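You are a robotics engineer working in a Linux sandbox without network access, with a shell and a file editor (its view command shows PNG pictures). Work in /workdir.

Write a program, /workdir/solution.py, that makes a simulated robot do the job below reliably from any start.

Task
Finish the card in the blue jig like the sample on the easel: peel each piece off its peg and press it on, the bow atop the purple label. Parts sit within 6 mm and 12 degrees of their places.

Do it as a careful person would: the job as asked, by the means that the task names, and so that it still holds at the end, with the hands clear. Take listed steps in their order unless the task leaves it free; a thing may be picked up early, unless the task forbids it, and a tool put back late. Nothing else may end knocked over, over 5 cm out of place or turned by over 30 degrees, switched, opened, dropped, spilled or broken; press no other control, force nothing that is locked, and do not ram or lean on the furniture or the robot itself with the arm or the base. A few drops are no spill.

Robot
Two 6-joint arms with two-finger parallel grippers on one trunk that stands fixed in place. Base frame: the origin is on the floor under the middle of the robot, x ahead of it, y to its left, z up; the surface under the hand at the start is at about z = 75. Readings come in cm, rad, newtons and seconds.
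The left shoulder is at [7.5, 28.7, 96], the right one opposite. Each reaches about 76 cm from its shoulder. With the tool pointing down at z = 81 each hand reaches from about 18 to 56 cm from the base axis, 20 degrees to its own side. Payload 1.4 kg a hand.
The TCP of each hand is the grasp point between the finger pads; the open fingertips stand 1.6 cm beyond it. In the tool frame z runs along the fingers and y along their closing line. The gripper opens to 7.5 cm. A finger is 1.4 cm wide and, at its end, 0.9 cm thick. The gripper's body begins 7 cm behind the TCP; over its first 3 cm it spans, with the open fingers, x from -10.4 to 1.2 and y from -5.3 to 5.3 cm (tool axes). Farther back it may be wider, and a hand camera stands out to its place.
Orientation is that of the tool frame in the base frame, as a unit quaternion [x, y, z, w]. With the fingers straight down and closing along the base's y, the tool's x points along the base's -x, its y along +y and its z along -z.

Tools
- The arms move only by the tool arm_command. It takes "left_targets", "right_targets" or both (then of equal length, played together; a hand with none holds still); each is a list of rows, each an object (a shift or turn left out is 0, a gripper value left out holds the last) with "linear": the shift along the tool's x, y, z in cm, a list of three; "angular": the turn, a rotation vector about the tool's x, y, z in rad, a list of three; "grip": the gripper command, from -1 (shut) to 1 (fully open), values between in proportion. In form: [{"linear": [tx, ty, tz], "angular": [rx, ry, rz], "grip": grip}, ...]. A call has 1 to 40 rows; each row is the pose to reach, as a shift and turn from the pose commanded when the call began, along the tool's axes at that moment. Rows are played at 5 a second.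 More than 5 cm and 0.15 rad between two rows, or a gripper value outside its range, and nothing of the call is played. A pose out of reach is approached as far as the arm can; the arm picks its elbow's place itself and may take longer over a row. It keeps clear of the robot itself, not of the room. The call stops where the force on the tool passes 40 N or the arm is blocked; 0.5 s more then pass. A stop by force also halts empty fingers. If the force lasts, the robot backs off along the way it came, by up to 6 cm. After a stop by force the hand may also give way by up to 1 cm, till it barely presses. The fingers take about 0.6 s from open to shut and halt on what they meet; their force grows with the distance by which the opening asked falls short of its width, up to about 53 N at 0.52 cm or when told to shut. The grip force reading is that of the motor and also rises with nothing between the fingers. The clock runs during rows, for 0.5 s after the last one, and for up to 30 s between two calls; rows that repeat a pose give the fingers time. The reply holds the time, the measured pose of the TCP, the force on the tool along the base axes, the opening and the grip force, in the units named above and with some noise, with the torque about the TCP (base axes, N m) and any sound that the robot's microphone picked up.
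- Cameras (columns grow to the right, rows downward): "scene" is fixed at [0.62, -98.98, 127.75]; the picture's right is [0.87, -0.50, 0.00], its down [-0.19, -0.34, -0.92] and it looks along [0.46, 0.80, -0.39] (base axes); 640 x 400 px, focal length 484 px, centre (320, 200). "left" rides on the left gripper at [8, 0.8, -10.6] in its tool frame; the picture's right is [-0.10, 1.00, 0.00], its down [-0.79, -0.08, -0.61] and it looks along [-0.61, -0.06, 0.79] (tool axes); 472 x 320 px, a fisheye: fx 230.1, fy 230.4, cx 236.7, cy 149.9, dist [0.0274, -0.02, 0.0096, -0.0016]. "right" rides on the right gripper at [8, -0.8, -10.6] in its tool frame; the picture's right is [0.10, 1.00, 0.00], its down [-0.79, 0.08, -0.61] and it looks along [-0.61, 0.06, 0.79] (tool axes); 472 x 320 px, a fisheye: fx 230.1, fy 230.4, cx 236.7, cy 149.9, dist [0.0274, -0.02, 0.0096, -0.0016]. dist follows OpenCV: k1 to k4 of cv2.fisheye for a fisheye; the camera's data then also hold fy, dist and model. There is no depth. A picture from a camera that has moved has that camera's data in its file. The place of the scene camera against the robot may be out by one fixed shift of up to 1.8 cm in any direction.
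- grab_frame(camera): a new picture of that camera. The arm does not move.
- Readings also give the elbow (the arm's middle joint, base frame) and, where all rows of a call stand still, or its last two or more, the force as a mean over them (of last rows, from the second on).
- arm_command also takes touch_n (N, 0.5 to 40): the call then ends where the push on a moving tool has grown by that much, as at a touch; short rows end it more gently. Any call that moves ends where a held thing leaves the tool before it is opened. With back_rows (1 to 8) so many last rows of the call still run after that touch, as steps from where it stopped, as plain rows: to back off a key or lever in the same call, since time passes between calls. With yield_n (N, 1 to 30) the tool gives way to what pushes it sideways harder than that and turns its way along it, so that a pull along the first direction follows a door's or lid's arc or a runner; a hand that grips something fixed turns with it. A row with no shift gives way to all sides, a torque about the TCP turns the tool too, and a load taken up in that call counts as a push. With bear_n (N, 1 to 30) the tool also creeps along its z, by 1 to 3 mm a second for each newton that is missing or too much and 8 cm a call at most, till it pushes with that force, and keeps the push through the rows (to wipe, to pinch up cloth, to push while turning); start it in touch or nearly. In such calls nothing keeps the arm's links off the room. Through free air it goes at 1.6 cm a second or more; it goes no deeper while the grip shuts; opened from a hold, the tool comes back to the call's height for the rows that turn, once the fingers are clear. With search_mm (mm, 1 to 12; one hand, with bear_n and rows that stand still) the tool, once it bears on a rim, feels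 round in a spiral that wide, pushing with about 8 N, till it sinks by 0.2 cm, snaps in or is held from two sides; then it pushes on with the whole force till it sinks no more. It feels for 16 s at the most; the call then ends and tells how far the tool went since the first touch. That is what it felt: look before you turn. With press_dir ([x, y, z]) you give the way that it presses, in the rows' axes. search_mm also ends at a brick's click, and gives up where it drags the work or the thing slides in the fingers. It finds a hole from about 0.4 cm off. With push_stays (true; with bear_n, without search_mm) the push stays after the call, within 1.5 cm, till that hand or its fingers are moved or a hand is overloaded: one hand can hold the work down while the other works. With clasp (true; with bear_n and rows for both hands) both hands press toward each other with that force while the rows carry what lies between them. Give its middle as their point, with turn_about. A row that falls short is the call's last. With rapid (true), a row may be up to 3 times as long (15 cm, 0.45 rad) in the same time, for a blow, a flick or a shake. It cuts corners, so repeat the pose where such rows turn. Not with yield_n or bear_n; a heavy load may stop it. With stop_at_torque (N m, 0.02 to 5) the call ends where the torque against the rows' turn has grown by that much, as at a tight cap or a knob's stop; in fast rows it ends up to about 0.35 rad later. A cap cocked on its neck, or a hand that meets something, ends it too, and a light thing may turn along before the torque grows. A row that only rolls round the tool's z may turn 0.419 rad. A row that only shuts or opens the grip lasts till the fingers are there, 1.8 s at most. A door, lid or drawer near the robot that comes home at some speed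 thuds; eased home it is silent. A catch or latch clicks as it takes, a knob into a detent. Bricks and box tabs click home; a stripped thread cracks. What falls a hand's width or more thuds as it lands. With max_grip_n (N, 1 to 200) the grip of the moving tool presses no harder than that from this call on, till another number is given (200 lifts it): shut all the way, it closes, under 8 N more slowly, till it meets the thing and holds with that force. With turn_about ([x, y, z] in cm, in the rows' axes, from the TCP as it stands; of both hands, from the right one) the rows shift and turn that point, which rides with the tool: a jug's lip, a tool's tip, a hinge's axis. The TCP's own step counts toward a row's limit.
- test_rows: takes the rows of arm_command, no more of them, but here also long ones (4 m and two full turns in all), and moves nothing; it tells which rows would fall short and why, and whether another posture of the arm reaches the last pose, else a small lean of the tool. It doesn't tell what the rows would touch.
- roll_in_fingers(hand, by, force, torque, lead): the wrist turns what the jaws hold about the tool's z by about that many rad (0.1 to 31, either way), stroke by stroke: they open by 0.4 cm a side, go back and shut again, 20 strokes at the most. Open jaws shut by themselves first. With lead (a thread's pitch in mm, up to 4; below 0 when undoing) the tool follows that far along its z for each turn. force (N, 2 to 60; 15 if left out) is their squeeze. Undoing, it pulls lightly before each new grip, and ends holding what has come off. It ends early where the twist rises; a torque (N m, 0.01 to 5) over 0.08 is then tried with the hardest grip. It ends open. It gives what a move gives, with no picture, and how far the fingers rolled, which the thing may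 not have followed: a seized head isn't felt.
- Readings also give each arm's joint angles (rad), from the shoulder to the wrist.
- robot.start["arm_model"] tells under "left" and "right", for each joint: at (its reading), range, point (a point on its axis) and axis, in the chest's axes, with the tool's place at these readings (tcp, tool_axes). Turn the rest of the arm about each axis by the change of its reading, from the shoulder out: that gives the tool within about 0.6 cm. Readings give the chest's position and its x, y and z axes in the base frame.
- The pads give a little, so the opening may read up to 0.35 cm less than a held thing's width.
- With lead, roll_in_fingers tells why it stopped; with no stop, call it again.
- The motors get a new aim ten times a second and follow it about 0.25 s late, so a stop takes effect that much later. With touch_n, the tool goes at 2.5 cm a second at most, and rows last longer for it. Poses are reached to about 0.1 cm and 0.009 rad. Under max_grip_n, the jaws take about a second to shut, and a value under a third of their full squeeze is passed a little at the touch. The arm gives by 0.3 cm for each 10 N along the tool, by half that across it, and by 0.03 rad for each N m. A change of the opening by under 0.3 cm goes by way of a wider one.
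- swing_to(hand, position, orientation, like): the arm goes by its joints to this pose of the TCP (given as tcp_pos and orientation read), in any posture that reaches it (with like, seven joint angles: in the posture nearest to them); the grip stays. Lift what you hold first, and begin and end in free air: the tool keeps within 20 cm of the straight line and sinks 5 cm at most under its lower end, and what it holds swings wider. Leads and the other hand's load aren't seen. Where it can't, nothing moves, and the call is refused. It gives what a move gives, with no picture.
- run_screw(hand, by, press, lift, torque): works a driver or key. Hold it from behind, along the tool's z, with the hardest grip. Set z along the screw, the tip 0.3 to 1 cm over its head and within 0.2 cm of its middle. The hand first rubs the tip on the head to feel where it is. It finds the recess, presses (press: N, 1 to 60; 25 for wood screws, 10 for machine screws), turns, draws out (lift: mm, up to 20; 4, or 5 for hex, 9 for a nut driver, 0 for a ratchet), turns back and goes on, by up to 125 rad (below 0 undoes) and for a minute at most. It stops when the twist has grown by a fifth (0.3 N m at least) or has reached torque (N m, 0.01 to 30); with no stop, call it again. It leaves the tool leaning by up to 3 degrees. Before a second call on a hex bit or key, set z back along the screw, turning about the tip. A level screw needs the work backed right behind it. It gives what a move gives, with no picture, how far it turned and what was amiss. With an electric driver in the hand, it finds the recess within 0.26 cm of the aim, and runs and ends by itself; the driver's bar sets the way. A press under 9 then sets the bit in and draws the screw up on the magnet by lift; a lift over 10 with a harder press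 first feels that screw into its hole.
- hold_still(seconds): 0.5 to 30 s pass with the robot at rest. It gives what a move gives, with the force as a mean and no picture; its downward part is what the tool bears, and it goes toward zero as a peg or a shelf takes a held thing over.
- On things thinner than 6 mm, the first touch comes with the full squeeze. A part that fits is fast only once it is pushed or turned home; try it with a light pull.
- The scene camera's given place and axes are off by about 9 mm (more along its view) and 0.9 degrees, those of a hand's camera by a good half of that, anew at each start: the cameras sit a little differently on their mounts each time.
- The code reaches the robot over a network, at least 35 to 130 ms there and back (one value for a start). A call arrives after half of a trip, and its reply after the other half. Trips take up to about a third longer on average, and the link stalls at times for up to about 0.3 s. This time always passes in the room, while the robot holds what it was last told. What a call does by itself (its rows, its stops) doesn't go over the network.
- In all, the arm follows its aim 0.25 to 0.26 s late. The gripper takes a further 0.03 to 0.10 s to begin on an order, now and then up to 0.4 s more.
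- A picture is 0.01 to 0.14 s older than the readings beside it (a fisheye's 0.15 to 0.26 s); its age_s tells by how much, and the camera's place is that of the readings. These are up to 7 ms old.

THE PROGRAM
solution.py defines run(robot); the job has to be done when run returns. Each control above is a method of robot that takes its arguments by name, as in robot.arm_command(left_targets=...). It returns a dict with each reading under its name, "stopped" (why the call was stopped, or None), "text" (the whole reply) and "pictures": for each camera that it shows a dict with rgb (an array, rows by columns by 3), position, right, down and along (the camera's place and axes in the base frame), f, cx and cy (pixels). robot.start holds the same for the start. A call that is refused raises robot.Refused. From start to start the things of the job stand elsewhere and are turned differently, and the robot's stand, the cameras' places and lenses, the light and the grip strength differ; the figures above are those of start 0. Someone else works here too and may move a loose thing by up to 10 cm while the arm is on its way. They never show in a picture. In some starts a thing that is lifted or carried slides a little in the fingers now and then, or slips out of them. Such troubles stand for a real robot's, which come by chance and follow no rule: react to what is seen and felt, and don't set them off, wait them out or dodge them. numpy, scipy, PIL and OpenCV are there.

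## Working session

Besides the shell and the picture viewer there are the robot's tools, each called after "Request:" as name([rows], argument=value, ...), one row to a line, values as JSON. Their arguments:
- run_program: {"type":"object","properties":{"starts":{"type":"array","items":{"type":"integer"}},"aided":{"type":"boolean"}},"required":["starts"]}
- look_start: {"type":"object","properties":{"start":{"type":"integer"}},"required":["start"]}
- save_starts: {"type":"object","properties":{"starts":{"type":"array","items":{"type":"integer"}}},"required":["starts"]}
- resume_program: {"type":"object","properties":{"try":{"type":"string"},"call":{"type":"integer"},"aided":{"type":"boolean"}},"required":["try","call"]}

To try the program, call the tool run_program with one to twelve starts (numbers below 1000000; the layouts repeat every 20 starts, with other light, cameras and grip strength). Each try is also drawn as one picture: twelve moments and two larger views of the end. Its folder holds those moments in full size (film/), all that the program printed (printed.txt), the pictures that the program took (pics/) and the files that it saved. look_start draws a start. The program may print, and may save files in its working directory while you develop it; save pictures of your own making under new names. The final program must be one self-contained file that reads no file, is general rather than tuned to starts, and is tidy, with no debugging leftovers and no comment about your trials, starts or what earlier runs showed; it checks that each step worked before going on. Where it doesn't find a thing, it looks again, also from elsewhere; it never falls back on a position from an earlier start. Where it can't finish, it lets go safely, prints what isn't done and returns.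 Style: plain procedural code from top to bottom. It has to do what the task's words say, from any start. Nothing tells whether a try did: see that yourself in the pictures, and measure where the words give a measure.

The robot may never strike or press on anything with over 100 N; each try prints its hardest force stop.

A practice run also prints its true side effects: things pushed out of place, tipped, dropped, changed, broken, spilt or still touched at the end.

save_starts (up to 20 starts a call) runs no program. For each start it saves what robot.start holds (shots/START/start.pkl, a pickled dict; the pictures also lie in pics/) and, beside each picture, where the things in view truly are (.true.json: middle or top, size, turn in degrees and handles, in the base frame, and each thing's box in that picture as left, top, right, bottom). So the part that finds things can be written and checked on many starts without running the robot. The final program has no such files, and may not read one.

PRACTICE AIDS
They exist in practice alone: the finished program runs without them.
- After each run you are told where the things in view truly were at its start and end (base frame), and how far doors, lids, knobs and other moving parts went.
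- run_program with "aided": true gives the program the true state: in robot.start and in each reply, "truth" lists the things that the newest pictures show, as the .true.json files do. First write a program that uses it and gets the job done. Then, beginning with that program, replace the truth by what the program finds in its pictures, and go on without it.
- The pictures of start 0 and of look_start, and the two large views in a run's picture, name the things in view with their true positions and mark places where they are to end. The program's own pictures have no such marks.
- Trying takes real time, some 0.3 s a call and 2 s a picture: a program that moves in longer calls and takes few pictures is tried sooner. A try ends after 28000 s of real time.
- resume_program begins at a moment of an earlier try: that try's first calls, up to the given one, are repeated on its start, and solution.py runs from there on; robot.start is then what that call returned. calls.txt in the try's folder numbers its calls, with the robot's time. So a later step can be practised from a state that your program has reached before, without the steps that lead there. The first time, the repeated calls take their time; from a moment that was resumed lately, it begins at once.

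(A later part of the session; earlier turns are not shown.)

```bash
cd /workdir; cat src/45_pieces.py src/50_survey.py
```

```text
# ---------------------------------------------------------------- the pieces
# A piece's frame lies in the middle of its printed face, with x to its right and y to its top.

def mirrored(half):
    return np.array(half + [(-x, y) for x, y in half[::-1]], float)


BAT = mirrored([(0.15, 0.78), (0.42, 1.25), (0.45, 0.41), (0.76, 0.5), (1.28, 1.22), (1.93, 0.74), (2.21, -0.39),
                (1.79, -0.2), (1.42, -0.78), (1.01, -0.5), (0.64, -1.05), (0.41, -0.92), (0.2, -1.22)])
BOW = mirrored([(0.3, 0.58), (1.5, 0.95), (1.65, 0.95), (1.65, -0.07), (0.7, -0.05), (1.52, -0.52), (1.17, -0.6),
                (1.1, -0.96), (0.35, -0.1)])
BOW_LOOPS = np.c_[mirrored([(0.3, 0.58), (1.5, 0.95), (1.7, 0.95), (1.7, -0.1)]), np.zeros(8)]
BANNER = mirrored([(2.45, 0.79), (2.15, 0), (2.45, -0.79)])

# In the order of work: coloured parts, white border, thickness, height of the face, and place (x, y, on what).
PIECES = {
    "bat": ({"navy": BAT}, 0.17, 0.4, 0.4, (2.04, -1.89, [])),
    "banner": ({"orange": BANNER}, 0.03, 0.4, 0.4, (2.04, -4.84, [])),
    "pumpkin": ({"orange": oval(0, -1.58, 1.72, 1.14), "lilac": oval(-0.09, 0.29, 1.27, 0.84),
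                 "green": oval(0, 1.62, 0.87, 0.64)}, 0.18, 0.4, 0.4, (-2.66, -3.16, [])),
    "moon": ({"yellow": oval(0, 0, 2.93, 2.93)}, 0.02, 0.4, 0.4, (0.16, 3.19, [])),
    "label": ({"purple": oval(0, 0, 1.78, 1.78)}, 0.02, 0.4, 0.4, (0.56, 2.9, ["moon"])),
    "bow": ({"dark": BOW}, 0.05, 0.8, 0.28, (0.56, 3.83, ["moon", "label"]))}
ROUND = ("moon", "label")

# Where the others can be gripped: the turn of the closing line from the piece's y (degrees), a point on it, and a cost.
GRIPS = {"pumpkin": [(90, 0, -1.4, 0.4), (0, 0.05, 1.4, 0.6)], "bat": [(90, 0, -0.1, 0), (0, 0, 0, 0)],
         "banner": [(0, 0, 0, 0), (0, -1.2, 0, 0.4), (0, 1.2, 0, 0.4), (90, 0, 0, 0)],
         "bow": [(90, 0, 0.3, 0), (0, 0, 0, 0.8)]}

# Lettering that tells which way up a piece lies: top left corner, cell size (below 0 for dark ink), and ink.
LETTERING = {
    "label": ((-1.0, 0.2), 0.08, [
        "                          ",
        "   ...            .+      ",
        "  .+++           .#+.     ",
        " .++++.          +#+      ",
        " .+++..... .  ...##+.     ",
        " .+#++###+++++#+####++..  ",
        ".+..+##################+. ",
        ".#+.+##++######+##++###+. ",
        " ++.+#+......+.......##.  ",
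        " ....++             .++   ",
        "     ..             ...   ",
        "                          ",
        "              ...         ",
        "              +#.         ",
        "         .   .##.         ",
        "        ...  +#+   .      ",
        "  .....++.++.###..++++.   ",
        " .++++#+#++#####++#####.  ",
        " .+##+++#+#############.  ",
        " .+++...++++++...++.+++   ",
        "                          "]),
    "banner": ((-1.8, 0.24), -0.06, [
        "                           ..             ...                ",
        " ... .... .++. .+.  ..   .++++......+....++##+.+++..++...+.  ",
        " .++.+++..+##+.+++ .++. .+#++#++++++##++++###++###+.+##++#+  ",
        " .#####+.+###+.+#+ .++...#+..+#+########++###++###..+#####+  ",
        " .######++####++#+ .++..+#+..+#++#######+++#+.+##+..+#####+  ",
        " .##++##+#####++#+..+#+.+#+++++.+#######+.+#++++#++.+#####+  ",
        " .++..+++#+++#++##+++#++.+##+++..+#+++#+..+#+..+#+..++.+##+  ",
        "  ... ..........++++.+.. ..++.   .......  .++.........  .+.  ",
        "                 ..                                          "])}


def touched(rim, angle, offset):
    """Where the two fingers meet a rim, along a closing line."""
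    local = rim @ spin(np.radians(angle))
    span = local[np.abs(local[:, 0] - offset) < 0.7, 1]
    return np.array([span.min(), span.max()]) if len(span) else np.full(2, np.nan)


def grips_of(name, outline, makeshift):
    """Frames with y along a closing line, and for each the piece's width there and a cost."""
    rim, grips = along_rim(BOW_LOOPS if name == "bow" else outline, 0.05), []
    ways = [(angle, 0, 0) for angle in range(0, 180, 15)] if name in ROUND else \
        [(angle + skew, spin(np.radians(angle + skew))[:2, 0] @ (x, y), cost + (skew / 9) ** 2)
         for angle, x, y, cost in GRIPS[name] for skew in (0, -7, 7, -14, 14)]
    for angle, offset in product(range(0, 180, 5), np.arange(-1.2, 1.3, 0.4)) if makeshift else []:
        low, high = (touched(rim, angle, offset + 0.45) - touched(rim, angle, offset - 0.45)) / 0.9
        if abs(high - low) < 0.6 and abs(high + low) < 2.0:
            ways.append((angle, offset, 1 + 8 * abs(high - low) + 2 * abs(high + low) + 2 * abs(offset)))
    for angle, offset, cost in ways:
        span = touched(rim, angle, offset)
        grips += [(flat(0, 0, 0, np.radians(angle)) @ flat(offset, span.mean(), 0, half), np.ptp(span), cost)
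                  for half in (0, np.pi)]
    return [np.array(column) for column in zip(*grips)]


def new_piece(name):
    parts, border, thick, face, (x, y, base) = PIECES[name]
    grid = lattice(*2 * [np.linspace(-3.6, 3.6, 73)])
    depth = {colour: np.array([[cv2.pointPolygonTest(np.float32(outline), (p[0], p[1]), True) for p in row]
                               for row in grid], np.float32) for colour, outline in parts.items()}
    corners = np.concatenate([*parts.values(), [(0.1, 2.75), (1.6, -0.28)] if name == "pumpkin" else [(0, 0)]])
    hull = cv2.convexHull(np.float32(corners[:, None] + oval(0, 0, border, border)).reshape(-1, 2))
    hull = cv2.approxPolyDP(hull, 0.02, True)[:, 0]
    outline = np.c_[hull, np.zeros(len(hull))]
    goal = flat(x, y, PLATES[0][3] + sum(PIECES[below][2] for below in base) + face)
    return {"name": name, "grid": grid, "depth": depth, "outline": outline, "thick": thick, "face": face, "base": base,
            "goal": goal, "pose": None, "last": None, "pressed": False, "stuck": False,
            "hemmed": False, "tries": 0, "setbacks": 0, "failed": [], "waits": [], "refuted": []}


def colour_maps(w, view):
    """For each colour, how surely each pixel shows it; under "table", which pixels count."""
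    if "maps" not in view:
        tints = tint(cv2.GaussianBlur(view["image"], (0, 0), 0.5))
        odds = np.array([np.exp(-((tints - tint(np.minimum(view["gain"] * rgb, 255))) ** 2).sum(-1) / 0.02)
                         for rgb in COLOURS.values()])
        maps = dict(zip(COLOURS, odds / (odds.sum(0) + 1e-3)))
        view["maps"] = dict(maps, dark=maps["black"] + maps["card"], navy=maps["navy"] + 0.7 * maps["black"],
                            table=np.float32(table_pixels(w, view)))
    return view["maps"]


def spot(w, view, piece, middle, reach, avoid):
    """The best match of a piece in the view, in a level area round a middle: score (up to 1) and pose."""
    maps = colour_maps(w, view)
    points = lattice(*(np.arange(m - r - 3.6, m + r + 3.7, 0.2) for m, r in zip(middle, reach)), middle[2])
    pixels = project(view, view["camera"], points)
    shown = sample(maps["table"], pixels)
    planes = {colour: sample(maps[colour], pixels) for colour in piece["depth"]}
    places = points[18:-18, 18:-18]
    allowed = height_at(w["fixed"], places) == height_at(w["ground"], places)
    for point in avoid:
        allowed &= np.linalg.norm(places[..., :2] - point, axis=-1) > 1.8
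    best = (-1.0, None)
    for yaw in [0] if piece["name"] in ROUND else np.arange(0, 360, 12):
        score, turning = 0, cv2.getRotationMatrix2D((36, 36), -yaw, 1)
        for colour, depth in piece["depth"].items():
            depth = cv2.warpAffine(depth, turning, (73, 73), borderValue=-1)[::2, ::2]
            inside, ring = np.float32(depth > 0), np.float32((depth < -0.1) & (depth > -0.7))
            score += cv2.matchTemplate(planes[colour] * shown, inside / inside.sum(), cv2.TM_CCORR)
            score -= cv2.matchTemplate(planes[colour] * (0.8 + 0.7 * shown), ring / ring.sum(), cv2.TM_CCORR)
        _, value, _, (column, row) = cv2.minMaxLoc(score * allowed / len(planes))
        if value > best[0]:
            best = (value, flat(*places[row, column], np.radians(yaw)))
    return best


def fit_piece(w, views, piece, prior, spread, blurs=(0.3, 0.12)):
    """The pose that lays a piece on its colours in all the views; spread is the prior's, in the piece's axes.

    Also gives, for each view, the share of the piece's rim that is in sight and how well that part matches."""
    x, spread = np.zeros(7), np.array(spread) * [1, 1, 0.01 if piece["name"] in ROUND else 1, 1, 1, 1]
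    for blur in blurs:
        terms, step = [], 1 + (blur > 0.2)
        for view in views:
            maps = colour_maps(w, view)
            sigma = 0.8 * blur * view["f"] / np.linalg.norm(view["camera"][:3, 3] - prior[:3, 3])
            table = cv2.GaussianBlur(maps["table"], (0, 0), sigma)
            for colour, depth in piece["depth"].items():
                rim = np.abs(depth[::step, ::step]) < 2 * blur + 0.1
                points = piece["grid"][::step, ::step][rim]
                seen = cv2.GaussianBlur(maps[colour] * maps["table"], (0, 0), sigma) / (table + 1e-3)
                pixels = project(view, view["camera"], carry(prior @ nudge(np.eye(4), x[:6]), points)[None])
                terms.append((view, seen, points, depth[::step, ::step][rim], sample(table, pixels)[0] > 0.7))

        def misses(x):
            T = prior @ nudge(np.eye(4), x[:6])
            return [shown * (map_coordinates(seen, project(view, view["camera"], carry(T, points)).T[::-1], order=1)
                             - ndtr((depth + x[6]) / blur)) for view, seen, points, depth, shown in terms]

        x = least_squares(lambda x: np.r_[0.25 * soft(np.concatenate(misses(x)), 0.3), x / [*spread, 0.05]], x,
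                          max_nfev=12).x
    sums = np.array([(len(term[4]), term[4].sum(), (miss ** 2).sum()) for term, miss in zip(terms, misses(x))])
    total, shown, wrong = sums.reshape(len(views), -1, 3).sum(1).T
    return prior @ nudge(np.eye(4), x[:6]), shown / total, 1 - (wrong + 1) / (0.4 * shown + 1)


def lettering_match(view, piece, poses):
    """How well the lettering matches the view (-1 to 1) at each of the poses, allowing for small shifts."""
    (left, top), cell, rows = LETTERING[piece["name"]]
    ink = np.float32([[np.sign(cell) * " .+#".index(c) for c in row] for row in rows])
    points = lattice(left + abs(cell) * np.arange(-2, ink.shape[1] + 2), top - abs(cell) * np.arange(-2, len(ink) + 2))
    green = np.ascontiguousarray(view["image"][..., 1])
    patches = [sample(green, project(view, view["camera"], points @ T[:3, :3].T + T[:3, 3])) for T in poses]
    return np.array([cv2.matchTemplate(patch, ink, cv2.TM_CCOEFF_NORMED).max() for patch in patches])

# ---------------------------------------------------------------- looking round

def park(w, hand):
    travel(w, hand, inv(w["station"]) @ pose(pointing_down(0.0), [32, 38 * HANDS[hand], TABLE_Z + 22]))
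    w["at_work"].discard(hand)


def take_turn(w, hand):
    """Clear the other hand away before this one works."""
    for other in w["at_work"] - {hand}:
        park(w, other)
    w["at_work"].add(hand)


def look_at(w, point, distance, earlier=(), way=-UP):
    """Look at a point from the best viewpoint of either hand, well aside from earlier views. Gives the view or None."""
    yaw, lean, ahead, aside = combinations(np.radians(np.arange(0, 360, 15)), LEANS, [0.26, 0.45], [-0.35, 0, 0.35])
    R = pointing_down(yaw, lean)
    sight = (R @ turn(np.c_[aside, -ahead, 0 * ahead]))[:, :, 2]
    eye, options = point - distance * sight, []
    lines = point - np.multiply.outer(np.arange(2, distance), sight)
    cost = 3 * (np.maximum(0, np.arccos(sight @ way) - 0.35) + ahead + np.abs(aside))
    cost += 4 * (lines[..., 2] < height_at(w["wide"], lines)).any(0)
    cost += sum(weight * ~in_sight(w, eye, point - [0, beyond, 0]) for beyond, weight in [(0, 20), (0.8, 4), (1.6, 2)])
    for view in earlier:
        line = point - view["camera"][:3, 3]
        cost += 10 * np.maximum(0, 0.6 - np.arccos(np.clip(sight @ line / np.linalg.norm(line), -1, 1)))
    for hand in HANDS:
        poses = pose(R, eye - R @ w["mount"][hand][:3, 3])
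        turning = np.arccos(np.clip(R[:, :, 1] @ tips(w, hand)[:3, 1], -1, 1))
        total = cost + effort(w, hand, poses) + blindness(w, hand, poses) + 0.25 * turning + 1.5 * (hand not in w["at_work"])
        total[headroom(w, poses, hand) < 1.2] = np.inf
        options.append((total.min(), hand, poses[total.argmin()]))
    total, hand, goal = min(options, key=lambda option: option[0])
    if total == np.inf:
        return None
    take_turn(w, hand)
    travel(w, hand, goal)
    return look(w, hand)


def fitted_station(w, views):
    """The card's frame in the base frame, such that the fingertips were where the motors read them."""
    read = np.array([read_tips(w, v["hand"], v["q"])[0][:3, 3] for v in views])
    seen = np.array([v["tips"][:3, 3] for v in views])
    a, b = ((p - p.mean(0)) @ [1, 1j, 0] for p in (read, seen))
    yaw = np.angle((a * b.conj()).sum() + np.exp(1j * heading(w["station"])))
    return flat(*(read.mean(0) - spin(yaw) @ seen.mean(0) - SAG * UP), yaw)


def find_station(w):
    """Calibrate both cameras and find the card's frame. Gives the pictures taken, or None."""
    views = [as_view(w, hand, w["start"]) for hand in HANDS]
    for stops in FIRST_LOOKS:
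        for hand, side in HANDS.items():
            for x, y, yaw in stops:
                glide(w, hand, pose(pointing_down(side * yaw), [x, side * y, TABLE_Z + 21]), 4.0)
                rest(w, hand)
                views.append(snap(w, hand))
        if not all([calibrate_mount(w, hand, [v for v in views if v["hand"] == hand]) for hand in HANDS]):
            continue
        guesses = [guess_station(w, view) for view in views]
        order = np.argsort([-guess[0] for guess in guesses])
        w["station"], first = guesses[order[0]][1], views[order[0]]
        if place_view(w, first)["agree"] >= 200:
            for _ in range(2):
                w["station"] = fitted_station(w, [v for v in views if v.get("agree", 0) >= 100])
                w["fit"] = {hand: blank_fit() for hand in HANDS}
                for index in order:
                    place_view(w, views[index])
            if all(w["fit"][hand]["views"] for hand in HANDS):
                return views
        w["station"], w["fit"] = np.eye(4), {hand: blank_fit() for hand in HANDS}
    return None


def easel_match(w, views, easels):
    """For each pose of the easel, how well the views show the sample on it (up to 1)."""
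    rim = along_rim(box(*PLATES[0][2]), 1.0)
    marks = [("yellow", 0.4, oval(*PIECES["moon"][4][:2], 2.6, 2.6)[::4], 0.4),
             ("orange", 0.4, oval(*PIECES["banner"][4][:2], 1.8, 0.5)[::4], 0.2),
             ("dark", 0.0, 0.88 * rim, 0.4), ("dark", 0.0, 1.08 * rim, -0.4)]
    face, score = easels @ pose(turn([SAMPLE_SLOPE, 0, 0]), SAMPLE_MIDDLE), 0
    for colour, height, points, weight in marks:
        points, seen, shown = carry(face, np.c_[points, np.full(len(points), height)]), 0, 2
        for view in views:
            pixels = project(view, view["camera"], points)
            seen += sample(cv2.GaussianBlur(colour_maps(w, view)[colour], (0, 0), 2) * view["free"], pixels).sum(1)
            shown += sample(view["free"], pixels).sum(1)
        score += weight * seen / shown
    return score


def find_easel(w):
    """Find where the easel stands, so that the hands can work beside it."""
    views, best = [], np.array([-17.0, 3.0, -0.1])
    for way in [(0, 0.45, -0.89), (0.2, 0.3, -0.93), (-0.3, 0.5, -0.81), (0, 0.1, -0.99)]:
        views += filter(None, [look_at(w, np.array([*best[:2], 7.0]), 24, way=np.array(way))])
        found = np.array([-18.0, 5.0, -0.1])
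        for step, counts in [(1.0, (8, 14, 10)), (0.25, (4, 4, 4))]:
            offsets = np.stack(np.meshgrid(*(np.arange(-n, n + 1) for n in counts)), -1).reshape(-1, 3)
            x, y, yaw = (found + step * offsets * [1, 1, 0.08]).T
            match = easel_match(w, views, flat(x, y, 0, yaw))
            found = np.c_[x, y, yaw][np.argmax(match)]
        if np.max(match) > 0.2 and np.linalg.norm(found - best) < 1.0:
            w["easel"] = flat(found[0], found[1], 0, found[2])
            break
        best = found
    draw_maps(w)


def new_world(robot):
    return {"robot": robot, "start": robot.start, "reading": robot.start, "station": np.eye(4), "mount": {},
            "edges": station_edges(), "fit": {hand: blank_fit() for hand in HANDS},
            "easel": None, "load": {}, "at_work": set(HANDS), "searched": {}, "pieces": {name: new_piece(name) for name in PIECES}}
```

```bash
cd /workdir; cat src/60_find.py src/70_plan.py
```

```text
# ---------------------------------------------------------------- finding the pieces

LOOSE, LEVEL = (0.3, 0.3, 0.3, 1.0, 1.0, 1.0), (1e-4, 1e-4, 0.3, 0.6, 0.6, 1e-3)


def upright(views, piece, T):
    """The pose turned so that the piece's lettering reads right."""
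    if piece["name"] not in LETTERING:
        return T
    poses = T @ flat(0, 0, 0, np.radians(np.arange(0, 360, 2 if piece["name"] in ROUND else 180)))
    return poses[sum(lettering_match(view, piece, poses) for view in views).argmax()]


def bedded(w, views, piece, T):
    """The pose, raised out of what is under the piece, and laid flat if the piece lies on level ground."""
    rings = along_rim(piece["outline"], 0.3) * np.linspace(0, 1.15, 9)[:, None, None]
    firm = obstacles(w, piece, loose=False)
    for _ in range(2):
        underside = carry(T, rings[:7] - piece["face"] * UP)
        sunk = np.percentile(height_at(firm, underside) - underside[..., 2], 93)
        if 0.05 < sunk < 1.5:
            T = fit_piece(w, views, piece, raised(T, sunk + 0.05), (0.05, 0.05, 0.3, 0.6, 0.6, 0.01))[0]
    around = height_at(obstacles(w, piece), carry(T, rings))
    under = around[:7]
    level, borne = under.max() + piece["face"], np.mean(under > under.max() - 0.05)
    height, tilt = T[2, 3] - level, np.arccos(min(T[2, 2], 1))
    alone = np.ptp(around) < 0.05 and abs(height) < 0.8
    doubt = 0.45 if piece["name"] == "bow" else 0.35 if borne > 0.9 else 0.12
    if alone or height > 1.0 or (borne > 0.5 and -0.3 < height < 0.16 and tilt < doubt):
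        return fit_piece(w, views, piece, flat(T[0, 3], T[1, 3], level, heading(T)), LEVEL)[0]
    return T


def recognise(w, views, piece, areas, avoid=()):
    """The pose of a piece from all the views that show it within the areas (middle, reach), and those views."""
    pumpkin = w["pieces"]["pumpkin"]["pose"]
    if piece["name"] == "banner" and pumpkin is not None:
        avoid = [*avoid, carry(pumpkin, np.array([[0, -1.5, 0]]))[0, :2]]
    spots = [(*spot(w, view, piece, *area, avoid), view) for view in views for area in areas]
    fits = [fit_piece(w, [view], piece, T, LOOSE[:5] + (0.3,))
            for score, T, view in sorted(spots, key=lambda found: -found[0])[:3] if score > 0.3]
    for T, shown, match in sorted(fits, key=lambda fit: -fit[2][0]):
        if shown[0] > 0.5 and match[0] > 0.8 and all(np.linalg.norm(T[:2, 3] - point) > 1.3 for point in avoid):
            T, shown, match = fit_piece(w, views, piece, T, LOOSE)
            good = [v for v, s, m in zip(views, shown, match) if s > 0.5 and m > 0.8]
            if good and len(good) < len(views):
                T = fit_piece(w, good, piece, T, LOOSE)[0]
            if good:
                return upright(good, piece, bedded(w, good, piece, T)), good
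    return None, []


def find_missing(w, views):
    """Look through the views for the pieces whose places are not known."""
    areas = [((20, 6, 0.7), (32, 19)), ((22, 0, PEG_TOP + 0.4), (9, 6))]
    for piece in reversed(w["pieces"].values()):
        if piece["pose"] is None:
            piece["pose"] = recognise(w, views, piece, areas, piece["refuted"])[0]
    redraw(w)
    return all(piece["pose"] is not None for piece in w["pieces"].values())


def search(w):
    """Look where the missing pieces were last seen, and then all over, until every piece is found."""
    views = []
    for x, y in [p["last"] for p in w["pieces"].values() if p["pose"] is None and p["last"]] + SURVEY:
        view = look_at(w, np.array([x, y, 0.0]), 24, w["searched"].setdefault((x, y), []))
        if view:
            w["searched"][x, y].append({"camera": view["camera"]})
            views.append(view)
            if find_missing(w, views[-2:]):
                return True
    for piece in w["pieces"].values():
        piece["refuted"].clear()
    return False


def lose(piece):
    piece.update(last=tuple(piece["pose"][:2, 3].round()), pose=None, pressed=False)


def keep_track(w, views, but):
    """Forget the places of pieces that the views show to be gone, and look for them in the same views."""
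    for piece in w["pieces"].values():
        if piece is not but and piece["pose"] is not None and not piece["pressed"]:
            T, shown, match = fit_piece(w, views, piece, piece["pose"], LOOSE)
            if (match[shown > 0.5] > 0.8).sum() > 1:
                piece["pose"] = bedded(w, views, piece, T)
            elif (shown > 0.8).any() and not (match > 0.7).any():
                lose(piece)
    find_missing(w, views)


def measure(w, piece):
    """Measure a piece from two sides. False if it is not where it was thought to be."""
    point, views, found = piece["pose"][:3, 3], [], None
    for _ in range(4):
        view = look_at(w, point, 17.5, views)
        if view is None:
            break
        views.append(view)
        found, good = recognise(w, views[-3:], piece, [(point, (3, 3))])
        if len(good) > 1 or (not good and len(views) > 1):
            break
        point = point if found is None else found[:3, 3]
    if views:
        lose(piece)
        piece["pose"] = found
        piece["refuted"] = [] if found is not None else [*piece["refuted"], point[:2]]
        keep_track(w, views[-2:], piece)
    return found is not None


# ---------------------------------------------------------------- planning a grasp

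def rise(heights, poses, gaps):
    """How far the poses must rise for the fingers to be free at all these gaps."""
    return np.max([-clearance(heights, poses, finger_points(g)).min(-1) for g in gaps], 0).clip(0)


def grasps(piece, at, heights, makeshift=False):
    """The ways to grip a piece at a pose; with makeshift, also the poorer ones that a tight spot may call for."""
    frames, widths, costs = grips_of(piece["name"], piece["outline"], makeshift)
    leans = np.radians(np.arange(-24, 37, 4)) if makeshift else LEANS
    index, lean, along, spare = combinations(np.arange(len(frames)), leans, [1, 0] if at[2, 2] < 0.995 else [1], [1.3, 0.7])
    frames, width = at @ frames[index], widths[index]
    slope = np.arcsin(frames[:, 2, 1])
    R = spin(np.arctan2(-frames[:, 0, 1], frames[:, 1, 1])) @ turn(np.outer(slope * along, [1, 0, 0])) @ pointing_down(0, lean)
    corner = 0.45 * np.clip(lean / 0.35, -1, 1)
    underside = frames[:, :3, 3] - piece["face"] * at[:3, 2]
    sink = np.where(width < 1.5, -0.22, -0.05) if piece["name"] == "bow" else np.full(len(width), 0.2)
    poses = pose(R, underside - corner[:, None] * R[:, :, 0] - sink[:, None] * UP)
    skewed = width / 2 * np.abs(np.sin(slope)) * (1 - along)
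    poses[:, 2, 3] -= skewed
    opening = np.minimum(width + spare, FULL_GAP)
    lift = rise(heights, poses, [opening, width])
    poses[:, 2, 3] += lift
    bite = 0.4 + sink.clip(0) - np.maximum(0, lift - 0.2 * np.abs(np.sin(lean)))
    cost = costs[index] + 3 * np.abs(lean) + 14 * lean ** 2 + 1.0 * (spare < 1) + 12 * np.maximum(0, 0.4 - bite)
    ledge = rise(heights, raised(poses, -0.25), [width]) - rise(heights, raised(poses, -0.25), [opening + 1])
    cost += 3 * skewed + 2 * np.abs(slope) + 12 * ledge.clip(0)
    ways = {"pose": poses, "width": width, "opening": opening, "grounded": lift > 0.15, "cost": cost}
    return {key: values[bite > 0.24] for key, values in ways.items()}


def releases(w, hand, held, width, places, heights):
    """For each hold (the piece in the tool's axes) and each place: the tool's pose, the fall left, and the cost."""
    poses = places @ inv(held)[:, None]
    width = np.broadcast_to(width[:, None], poses.shape[:2])
    fall = rise(heights, poses, [width, width + 0.7])
    poses[..., 2, 3] += fall
    return poses, fall, effort(w, hand, poses) + 4 * fall + 20 * np.maximum(0, fall - 0.6)


def goals(piece):
    return piece["goal"] @ flat(0, 0, 0, np.radians(np.arange(0, 360, 20 if piece["name"] == "moon" else 360)))


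def waiting_places(w, piece, heights):
    """Free, level places beside the card where a piece can be gripped anew, and the cost of going on from each."""
    points = lattice(np.arange(9, 42.0), np.arange(-9, 19.0)).reshape(-1, 3)
    points = points[np.argsort(np.linalg.norm(carry(w["station"], points)[:, :2] - [36, 0], axis=1))]
    places = flat(points[:, :1], points[:, 1:2], 0, np.radians(np.arange(0, 360, 30)))
    rim = along_rim(piece["outline"], 0.6)
    rim *= 1 + 0.7 / np.linalg.norm(rim, axis=1)[:, None]
    around = height_at(heights, carry(places, np.concatenate([0.3 * rim, 0.7 * rim, rim])))
    places[..., 2, 3] = around.max(-1) + piece["face"]
    free, chosen = (np.ptp(around, axis=-1) < 0.05) & (around.max(-1) < 0.7), []
    for i in np.flatnonzero(free.sum(1) > 3):
        if len(chosen) < 14 and all(np.linalg.norm(points[i] - points[j]) > 3.5 for j in chosen):
            chosen.append(i)
    places = places[chosen][free[chosen]]
    level = flat(0, 0, piece["face"])
    ways = grasps(piece, level, np.zeros(MAP_SHAPE))
    held, onward = inv(ways["pose"]) @ level, 14 + 0.1 * places[:, 0, 3]
    for hand in HANDS:
        cost = ways["cost"] + releases(w, hand, held, ways["width"], goals(piece), heights)[2].min(1)
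        order = [i for i in np.argsort(cost) if cost[i] < 12 and ways["opening"][i] > ways["width"][i] + 1][:30]
        if order and len(places):
            poses = places @ inv(held[order])[:, None]
            cramped = rise(heights, poses, [ways[key][order, None] + np.zeros(len(places)) for key in ("opening", "width")])
            onward = np.minimum(onward, (cost[order, None] + effort(w, hand, poses) + 20 * cramped).min(0))
    for earlier in piece["waits"]:
        miss = difference(places, earlier)
        onward += 3 + 10 * ((np.linalg.norm(miss[:, 3:], axis=1) < 3) & (np.abs(miss[:, 2]) < 0.4))
    return places, onward


def best_delivery(w, piece, options, heights, ready):
    """Among options (hand, holds, widths, costs), the cheapest way to the goal or else to a waiting place."""
    best = {"cost": np.inf}
    for final in (True, False) if ready else (False,):
        if best["cost"] < 7:
            break
        places, onward = (goals(piece), 0) if final else waiting_places(w, piece, heights)
        for hand, held, width, cost in options:
            order = np.argsort(cost)[:5000 // max(1, len(places))]
            order = order[cost[order] < np.inf]
            if len(order) and len(places):
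                poses, fall, total = releases(w, hand, held[order], width[order], places, heights)
                total += cost[order, None] + onward + (0 if final else 4)
                total[fall > (0.75 if final else 1.5)] = np.inf
                i, j = np.unravel_index(total.argmin(), total.shape)
                if total[i, j] < best["cost"]:
                    best = {"cost": total[i, j], "hand": hand, "index": order[i], "place": places[j], "final": final,
                            "fall": fall[i, j]}
    return best if best["cost"] < np.inf else None


def retrial(piece, hand, poses):
    """A cost for poses like those from which this hand has failed at the piece."""
    cost = np.zeros(len(poses))
    for failed_hand, failed in piece["failed"]:
        angle, distance = np.linalg.norm(difference(poses, failed).reshape(-1, 2, 3), axis=2).T
        cost += (hand == failed_hand) * (2 * ((angle < 0.4) & (distance < 1.5)) + 2 * ((angle < 0.06) & (distance < 0.3)))
    return cost


def choose_grasp(w, piece, ready):
    """The hand and the grasp that bring a piece nearest to its goal, or None."""
    heights = widened(obstacles(w, piece), 0.15)
    for makeshift in (False, True):
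        ways, options = grasps(piece, piece["pose"], heights, makeshift), []
        for hand in HANDS if len(ways["cost"]) else []:
            cost = ways["cost"] + effort(w, hand, ways["pose"]) + 0.5 * blindness(w, hand, ways["pose"])
            cost += retrial(piece, hand, ways["pose"])
            options.append((hand, inv(ways["pose"]) @ piece["pose"], ways["width"], cost))
        best = best_delivery(w, piece, options, heights, ready)
        if best and best["cost"] < 11:
            break
    return best and dict(best, **{key: values[best["index"]] for key, values in ways.items() if key != "cost"})
```

```bash
cd /workdir; cat src/80_act.py src/logbot.py; cat /tmp/wd.py /tmp/s.sh
```

```text
# ---------------------------------------------------------------- taking, laying and pressing

def lift(w, hand, height, step=0.6):
    return glide(w, hand, above(w, hand, tips(w, hand), height), step)


def back_off(w, hand):
    """Rise clear of the work and open the hand."""
    w["load"].pop(hand, None)
    lift(w, hand, 3.2)
    set_gap(w, hand, FULL_GAP)


def touch_down(w, hand, goal, beyond=0.0):
    """Sink to a pose, or that far beyond it, until the tool bears on something. Gives how far above the pose it rests."""
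    for attempt in range(6):
        stopped = glide(w, hand, raised(goal, -0.1 - min(beyond, 0.15 * attempt)), 0.2)
        height, push = tips(w, hand)[2, 3] - goal[2, 3], bearing(w, hand)
        if stopped or height < 0.02 - beyond or push > (3.5 if height < 0.15 else 8):
            break
    return height


def ease_off(w, hand):
    """Take the arm's weight off whatever the tool bears on."""
    for _ in range(3):
        if bearing(w, hand) > 2.5:
            lift(w, hand, 0.03 * bearing(w, hand))


def hover_over(w, hand, piece, grasp):
    """Come down over a piece in stages, aiming anew at each. Gives the grasp's pose, or None if the piece is not there."""
    goal = grasp["pose"]
    if not travel(w, hand, above(w, hand, goal, 3.2)):
        return None
    set_gap(w, hand, grasp["opening"])
    for height in (1.5, 0.8):
        view = look(w, hand)
        T, shown, match = fit_piece(w, [view], piece, piece["pose"], LEVEL)
        if match[0] > 0.75 and shown[0] > 0.5 and np.linalg.norm(T[:3, 3] - piece["pose"][:3, 3]) < 0.6:
            goal, piece["pose"] = T @ inv(piece["pose"]) @ goal, T
        elif in_sight(w, view["camera"][:3, 3], piece["pose"][:3, 3], 1.0):
            return None
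        glide(w, hand, above(w, hand, goal, height), 0.6)
    return goal if settle(w, hand, above(w, hand, goal, 0.7)) else None


def load_points(piece, held):
    return carry(held, piece["outline"] * [[[1]], [[0.5]]] - piece["face"] * UP).reshape(-1, 3)


def in_hand(w, hand, piece, held):
    """The held piece in the tool's axes, as the hand's camera sees it; None if it is gone.

    A bow that is held by its knot lies square to the pads."""
    view = look(w, hand)
    if not holds(w, hand):
        return None
    squared = piece["name"] == "bow" and gap(w, hand) < 1.5
    if squared:
        held = held @ flat(0, 0, 0, np.arctan(-held[1, 0] / held[1, 1]))
    spread = (0.03, 0.03, 0.003 if squared else 0.3, 0.6, 0.6, 0.03)
    T, shown, match = fit_piece(w, [view], piece, view["tips"] @ held, spread, (0.5, 0.25, 0.12))
    if piece["name"] == "label":
        T = upright([view], piece, T)
    if match[0] > 0.7:
        held = inv(view["tips"]) @ T
    w["load"][hand] = load_points(piece, held)
    return held


def twist_loose(w, hand, piece):
    """Turn a piece that was pressed on to and fro, so that it comes off without the card."""
    start = tips(w, hand)
    for angle in (0.12, -0.12, 0.0):
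        glide(w, hand, piece["pose"] @ flat(0, 0, 0, angle) @ inv(piece["pose"]) @ start)
    piece["stuck"] = False


def pick(w, piece, grasp):
    """Grip a piece and lift it. Gives its pose in the tool's axes, or None."""
    hand = grasp["hand"]
    take_turn(w, hand)
    goal = hover_over(w, hand, piece, grasp)
    if goal is not None and touch_down(w, hand, goal, 0.5 * grasp["grounded"]) < 0.3:
        ease_off(w, hand)
        if not set_gap(w, hand, 0, GRIP_N) and 0.5 * grasp["width"] < gap(w, hand) < grasp["width"] + 0.5:
            held = inv(tips(w, hand)) @ piece["pose"]
            w["load"][hand] = load_points(piece, held)
            if piece["stuck"]:
                twist_loose(w, hand, piece)
            lift(w, hand, 2.2, 0.4)
            held = in_hand(w, hand, piece, held)
            if held is not None:
                return held
        elif gap(w, hand) > 0.6:
            set_gap(w, hand, gap(w, hand) + 0.8)
    piece["failed"].append((hand, grasp["pose"]))
    piece["setbacks"] += 1
    back_off(w, hand)
    return None


def put_down(w, hand, piece, held, way):
    """Carry the piece to a place, set it down there and let go. False if it could not be brought there."""
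    place = raised(way["place"], way["fall"])
    if not travel(w, hand, above(w, hand, place @ inv(held), 2.0)):
        return False
    for height in (1.0, 0.55):
        held = in_hand(w, hand, piece, held)
        if held is None:
            return False
        glide(w, hand, above(w, hand, place @ inv(held), height), 0.5)
    if not settle(w, hand, above(w, hand, place @ inv(held), 0.5)):
        return False
    touch_down(w, hand, raised(place @ inv(held), 0.12))
    ease_off(w, hand)
    set_gap(w, hand, gap(w, hand) + 0.8)
    piece["pose"] = raised(tips(w, hand) @ held, -way["fall"])
    piece["waits"] += [place] * (not way["final"])
    return True


def move_piece(w, piece, ready):
    """Take a piece to its goal if it is ready for it and in reach, or else to a waiting place."""
    grasp = choose_grasp(w, piece, ready)
    if grasp is None or (grasp["cost"] > 16 and not piece["hemmed"]):
        piece["hemmed"] = True
        piece["setbacks"] += 2
        return
    held, hand = pick(w, piece, grasp), grasp["hand"]
    if held is None:
        return
    origin = piece["pose"]
    piece.update(pose=None, hemmed=False, failed=[])
    redraw(w)
    heights = widened(obstacles(w), 0.15)
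    option = (hand, held[None], np.array([gap(w, hand) + 0.1]), np.zeros(1))
    ways = [best_delivery(w, piece, [option], heights, ready), {"place": origin, "fall": 0.0, "final": False}]
    if not any(way and holds(w, hand) and put_down(w, hand, piece, held, way) for way in ways) and holds(w, hand):
        touch_down(w, hand, raised(tips(w, hand), 0.3 - headroom(w, tips(w, hand), hand)))
        set_gap(w, hand, gap(w, hand) + 0.8)
    if piece["pose"] is None:
        T = tips(w, hand) @ held
        piece["pose"] = flat(T[0, 3], T[1, 3], height_at(heights, T[:3, 3]) + piece["face"], heading(T))
    back_off(w, hand)
    redraw(w)


def misplacement(piece):
    """How far a piece is from its goal: cm and degrees."""
    miss = difference(piece["pose"], piece["goal"])
    return np.linalg.norm(miss[3:]), np.degrees(np.linalg.norm(miss[:2 if piece["name"] == "moon" else 3]))


def press(w, piece):
    """Press a piece on with the shut fingertips. True if they bore on it."""
    yaw, lean = combinations(np.radians(np.arange(0, 360, 15)), LEANS[1:-1])
    R, top = pointing_down(yaw, lean), piece["pose"][:3, 3] + (piece["thick"] - piece["face"]) * UP
    poses = pose(R, top - 0.6 * np.clip(lean / 0.2, -1, 1)[:, None] * R[:, :, 0])
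    costs = {hand: 6 * np.abs(lean) + 20 * rise(widened(w["fixed"], 0.15), poses, [0.1]) + effort(w, hand, poses)
             + retrial(piece, hand, poses) + 2 * (hand not in w["at_work"]) for hand in HANDS}
    hand = min(HANDS, key=lambda hand: costs[hand].min())
    goal, bore = poses[costs[hand].argmin()], False
    if costs[hand].min() > 20:
        return False
    take_turn(w, hand)
    if travel(w, hand, above(w, hand, goal, 2.5)):
        look(w, hand)
        set_gap(w, hand, 0.1, 10)
        glide(w, hand, above(w, hand, goal, 1.0), 0.6)
        if settle(w, hand, above(w, hand, goal, 0.6)) and touch_down(w, hand, goal, 0.5) < 0.35:
            piece["stuck"] = True
            stopped = command(w, hand, [{}] * 20, bear_n=PRESS_N, press_dir=(tips(w, hand)[:3, :3].T @ -UP).tolist())
            bore = not stopped and bearing(w, hand) > 8 and is_at(w, hand, goal, 0.8, 0.2)
        back_off(w, hand)
    piece["failed"] += [(hand, goal)] * (not bore)
    return bore


def overlap(piece, at, margin, other):
    """The corners of the area that the other piece shares with the piece, laid at a pose and widened by a margin."""
    rim = carry(at, piece["outline"])[:, None, :2] + oval(0, 0, margin, margin)
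    outline = carry(other["pose"], other["outline"])[:, :2]
    area, corners = cv2.intersectConvexConvex(cv2.convexHull(np.float32(rim).reshape(-1, 2)), np.float32(outline))
    return corners[:, 0] if area > 0.1 else None


def lies_on(upper, lower):
    shared = overlap(lower, lower["pose"], 0.0, upper)
    if shared is None:
        return False
    tops = [T[2, 3] - (shared.mean(0) - T[:2, 3]) @ T[:2, 2] / T[2, 2] for T in (upper["pose"], lower["pose"])]
    return tops[0] > tops[1] + 0.15


def next_piece(w):
    """The piece to work on, and whether its goal is ready for it."""
    pieces = w["pieces"]
    loose = [p for p in pieces.values() if not p["pressed"] and p["pose"] is not None and p["tries"] < TRIES]
    due = [p for p in loose if all(pieces[name]["pressed"] for name in p["base"])]
    if not due:
        return None, False
    piece = min(due, key=lambda p: p["setbacks"] // 2)
    for step in range(len(loose)):
        others = [p for p in loose if p is not piece]
        on_goal = [p for p in others if overlap(piece, piece["goal"], 1.2, p) is not None and misplacement(piece)[0] > 0.5]
        beside = [p for p in others if overlap(piece, piece["pose"], 3.0, p) is not None and not p["hemmed"]]
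        blocking = [p for p in others if lies_on(p, piece)] + on_goal * (step == 0) + beside * piece["hemmed"]
        if not blocking:
            break
        piece = blocking[0]
    return piece, any(p is piece for p in due) and not on_goal


def lay_pieces(w):
    """Bring the pieces to their places and press them on, as long as there is one to work on."""
    vain_searches = 0
    while True:
        if any(piece["pose"] is None for piece in w["pieces"].values()) and vain_searches < 2:
            vain_searches += not search(w)
        piece, ready = next_piece(w)
        if piece is None:
            return
        piece["tries"] += 1
        if measure(w, piece):
            distance, angle = misplacement(piece)
            if ready and distance < 0.44 and angle < 9.5:
                piece["pressed"] = press(w, piece)
            else:
                move_piece(w, piece, ready)


def check_card(w):
    """Look the pressed pieces over again; those out of place are to be done anew. True if all are in place."""
    views = []
    for _ in range(2):
        views += filter(None, [look_at(w, np.array([0, 0.5, 1.2]), 21, views)])
    for piece in w["pieces"].values():
        if piece["pressed"] and views:
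            T, shown, match = fit_piece(w, views, piece, piece["pose"], LEVEL)
            piece["pose"] = upright(views, piece, T)
            distance, angle = misplacement(piece)
            piece["pressed"] = distance < 0.53 and angle < 11 and all(w["pieces"][name]["pressed"] for name in piece["base"])
            if match.max() < 0.6:
                lose(piece)
    return all(piece["pressed"] for piece in w["pieces"].values())


def finish_card(w):
    """Lay the pieces, and go once more over those that the fingers have since worked beside."""
    for _ in range(4):
        lay_pieces(w)
        if check_card(w):
            for name in ("bat", "banner", "pumpkin"):
                press(w, w["pieces"][name])
            if check_card(w):
                return


def run(robot):
    w = new_world(robot)
    if find_station(w):
        draw_maps(w)
        find_easel(w)
        finish_card(w)
        for hand in sorted(w["at_work"]):
            park(w, hand)
    left = [name for name, piece in w["pieces"].items() if not piece["pressed"]]
    print("Not done: " + ", ".join(left) if left else "All six pieces are pressed on in their places.")

import pickle, sys, time, functools, traceback
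NAMES={'moon':'moon sticker','label':'round label sticker','pumpkin':'pumpkin sticker','bat':'bat sticker','banner':'banner sticker','bow':'ribbon bow','easel':'sample easel'}
np.set_printoptions(precision=2,suppress=True,linewidth=220)
def say(*a):
    with open('log.txt','a') as f: print(*a,file=f)
def show(T):
    if T is None: return 'None'
    return '(%.2f %.2f %.2f y%.0f t%.0f)'%(*T[:3,3],np.degrees(heading(T)),np.degrees(np.arccos(min(1,abs(T[2,2])))))
class LogBot:
    def __init__(s,robot):
        s.r=robot; s.truth={}; s.n=0; s.upd(robot.start); s.w=None
    def upd(s,r):
        for t in r.get('truth') or []: s.truth[t['name']]=t
    def true(s,n):
        t=s.truth.get(NAMES[n]); c=s.truth.get('bare black card')
        if not t or not c: return ''
        p=np.array(t['centre'])-c['centre']
        return 'true(%.1f %.1f %.1f y%.0f t%.0f)'%(-p[1],p[0],t['centre'][2]-75,(t['yaw']+270)%360-180,t['tilt'])
    def __getattr__(s,k): return getattr(s.r,k)
    def grab_frame(s,**k):
        r=s.r.grab_frame(**k); s.n+=1; s.upd(r); return r
    def hold_still(s,**k):
        r=s.r.hold_still(**k); s.n+=1; return r
    def arm_command(s,**k):
        r=s.r.arm_command(**k); s.n+=1; s.upd(r); h='left' if 'left_targets' in k else 'right'; rows=k[h+'_targets']
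        extra=[l for l in r['text'].split('\n') if l and not l.startswith(('left_','right_','t:','chest','left joints','right joints','truth','head pan','stops so'))]
        q=np.array(r[h+'_joint angles']); T=true_tips(s.w,h,q)[0] if s.w else np.eye(4)
        say('    #%d'%s.n,h[0],'n%d'%len(rows),np.array(rows[-1].get('linear',[])),*['%s=%s'%(a[:5],b) for a,b in k.items() if 'targets' not in a and 'dir' not in a],'->',show(T),'F',np.round(r.get(h+'_mean force',r[h+'_contact_force'])).astype(int),'gap',r[h+'_finger_gap'],r[h+'_gripper_force'],(r['stopped'] or '')[:40],str(extra)[:200] if extra else '')
        return r
def wrap(name,before=None,after=None):
    f=globals()[name]
    def g(*a,**k):
        if before: before(*a,**k)
        r=f(*a,**k)
        if after: after(r,*a,**k)
        return r
    globals()[name]=g
VIEWS=[]
def _view(v,w,*a):
    v['n']=w['robot'].n
    say('   look #%d'%v['n'],v['hand'][0],'agree %d/%d'%(v['agree'],v['enough']),show(v['tips']),'rest',w['fit'][v['hand']]['rest']*[57,57,57,1,1,1])
    VIEWS.append({k:(x.astype(np.uint8) if k=='free' else x) for k,x in v.items() if k not in('image','maps')})
_new=new_world
def new_world(robot):
    global WORLD
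    bot=LogBot(robot); WORLD=w=_new(bot); bot.w=w; return w
wrap('look',None,_view)
wrap('find_station',None,lambda r,w:say('STATION',show(w['station']),r and [v['agree'] for v in r]))
wrap('find_easel',None,lambda r,w:say('EASEL',show(w['easel']),w['robot'].true('easel')))
wrap('search',lambda w:say('SEARCH',[n for n,p in w['pieces'].items() if p['pose'] is None]),lambda r,w:[say('  found',n,show(p['pose']),w['robot'].true(n)) for n,p in w['pieces'].items() if not p['pressed']])
wrap('measure',None,lambda r,w,p:say('MEASURE',p['name'],'try',p['tries'],r,show(p['pose']),w['robot'].true(p['name']),'miss %.2f %.0f'%misplacement(p) if r else '','#%d'%w['robot'].n))
wrap('choose_grasp',None,lambda g,w,p,ready:say('GRASP',p['name'],'ready',ready,g and '%s cost %.1f final %d fall %.2f w %.1f/%.1f lean %d %s'%(g['hand'],g['cost'],g['final'],g['fall'],g['width'],g['opening'],np.degrees(np.arcsin(-g['pose'][2,0])),show(g['pose']))))
wrap('hover_over',None,lambda r,w,h,p,g:say('  hover',show(r),show(p['pose']),w['robot'].true(p['name'])))
wrap('touch_down',None,lambda r,*a:say('  touch %.2f'%r))
wrap('in_hand',None,lambda r,w,h,p,held:say('  held',show(held),'->',show(r),'gap',gap(w,h),'at',show(None if r is None else tips(w,h)@r),w['robot'].true(p['name'])))
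wrap('pick',None,lambda r,w,p,g:say('PICK',p['name'],'ok' if r is not None else 'FAILED','#%d'%w['robot'].n))
wrap('put_down',lambda w,h,p,held,way:say('  put to',show(way['place']),'fall %.2f'%way['fall']),lambda r,w,h,p,*a:say('PUT',p['name'],'ok' if r else 'FAILED',show(p['pose']),'#%d'%w['robot'].n))
wrap('press',None,lambda r,w,p:say('PRESS',p['name'],r,'#%d'%w['robot'].n))
wrap('travel',None,lambda r,w,h,g:r or say('  TRAVEL FAILED',h,show(g)))
wrap('check_card',None,lambda r,w:[say('CHECK',n,p['pressed'],show(p['pose']),w['robot'].true(n)) for n,p in w['pieces'].items()])
_fit=fit_piece
def fit_piece(w,views,piece,prior,spread,*a):
    r=_fit(w,views,piece,prior,spread,*a)
    if spread[0]<0.1 and len(views)==1: say('   fit',piece['name'],show(r[0]),r[1],r[2])
    return r
_run=run
def run(robot):
    t0=time.time()
    try: _run(robot)
    except BaseException: say('CRASH',traceback.format_exc()); raise
    finally:
        w=WORLD; say('END calls',w['robot'].n,'t',w['reading']['t'],'real %.0f'%(time.time()-t0))
        pickle.dump(dict(views=VIEWS,**{k:w[k] for k in ('station','mount','fit','easel')},start={k:v for k,v in robot.start.items() if k!='pictures'}),open('views.pkl','wb'))
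exec(open('/workdir/lay.py').read())
def world(r):
    D=pickle.load(open(f'/workdir/runs/{r}/views.pkl','rb'))
    w=dict(D,edges=station_edges(),load={},pieces={n:new_piece(n) for n in PIECES},at_work=set(),reading=dict(D['start']))
    draw_maps(w); return w
def show(T): return '(%.2f %.2f %.2f y%.0f t%.0f)'%(*T[:3,3],np.degrees(heading(T)),np.degrees(np.arccos(min(1,abs(T[2,2])))))
def view(w,n):
    v=min(w['views'],key=lambda v:abs(v['n']-int(n))); v['image']=v['rgb'].astype(np.float32); v['free']=v['free'].astype(np.float32); return v
#!/bin/bash
# short summary of runs
for d in "$@"; do echo "== $d"; grep -E '^(GRASP|PICK|PUT|PRESS|DRAG|SEARCH|CRASH|END|MEASURE.*False)' $d/log.txt | awk '
/^GRASP/{ if($5=="None") printf "[%s nograsp] ",$2; else printf "[%s %s c%s f%s l%s] ",$2,substr($5,1,1),$7,$9,$15; next}
/^PICK/{ if($3!="ok") printf "PICKFAIL%s ",$4; next}
/^PUT/{ if($3!="ok") printf "PUTFAIL%s ",$NF; next}
/^PRESS/{ printf "%s ",($3=="True"?"P":"PRESSFAIL" $4); next}
/^MEASURE/{ printf "lost(%s)%s ",$2,$NF; next}
{ printf "%s ",$0 }'; echo; done
```

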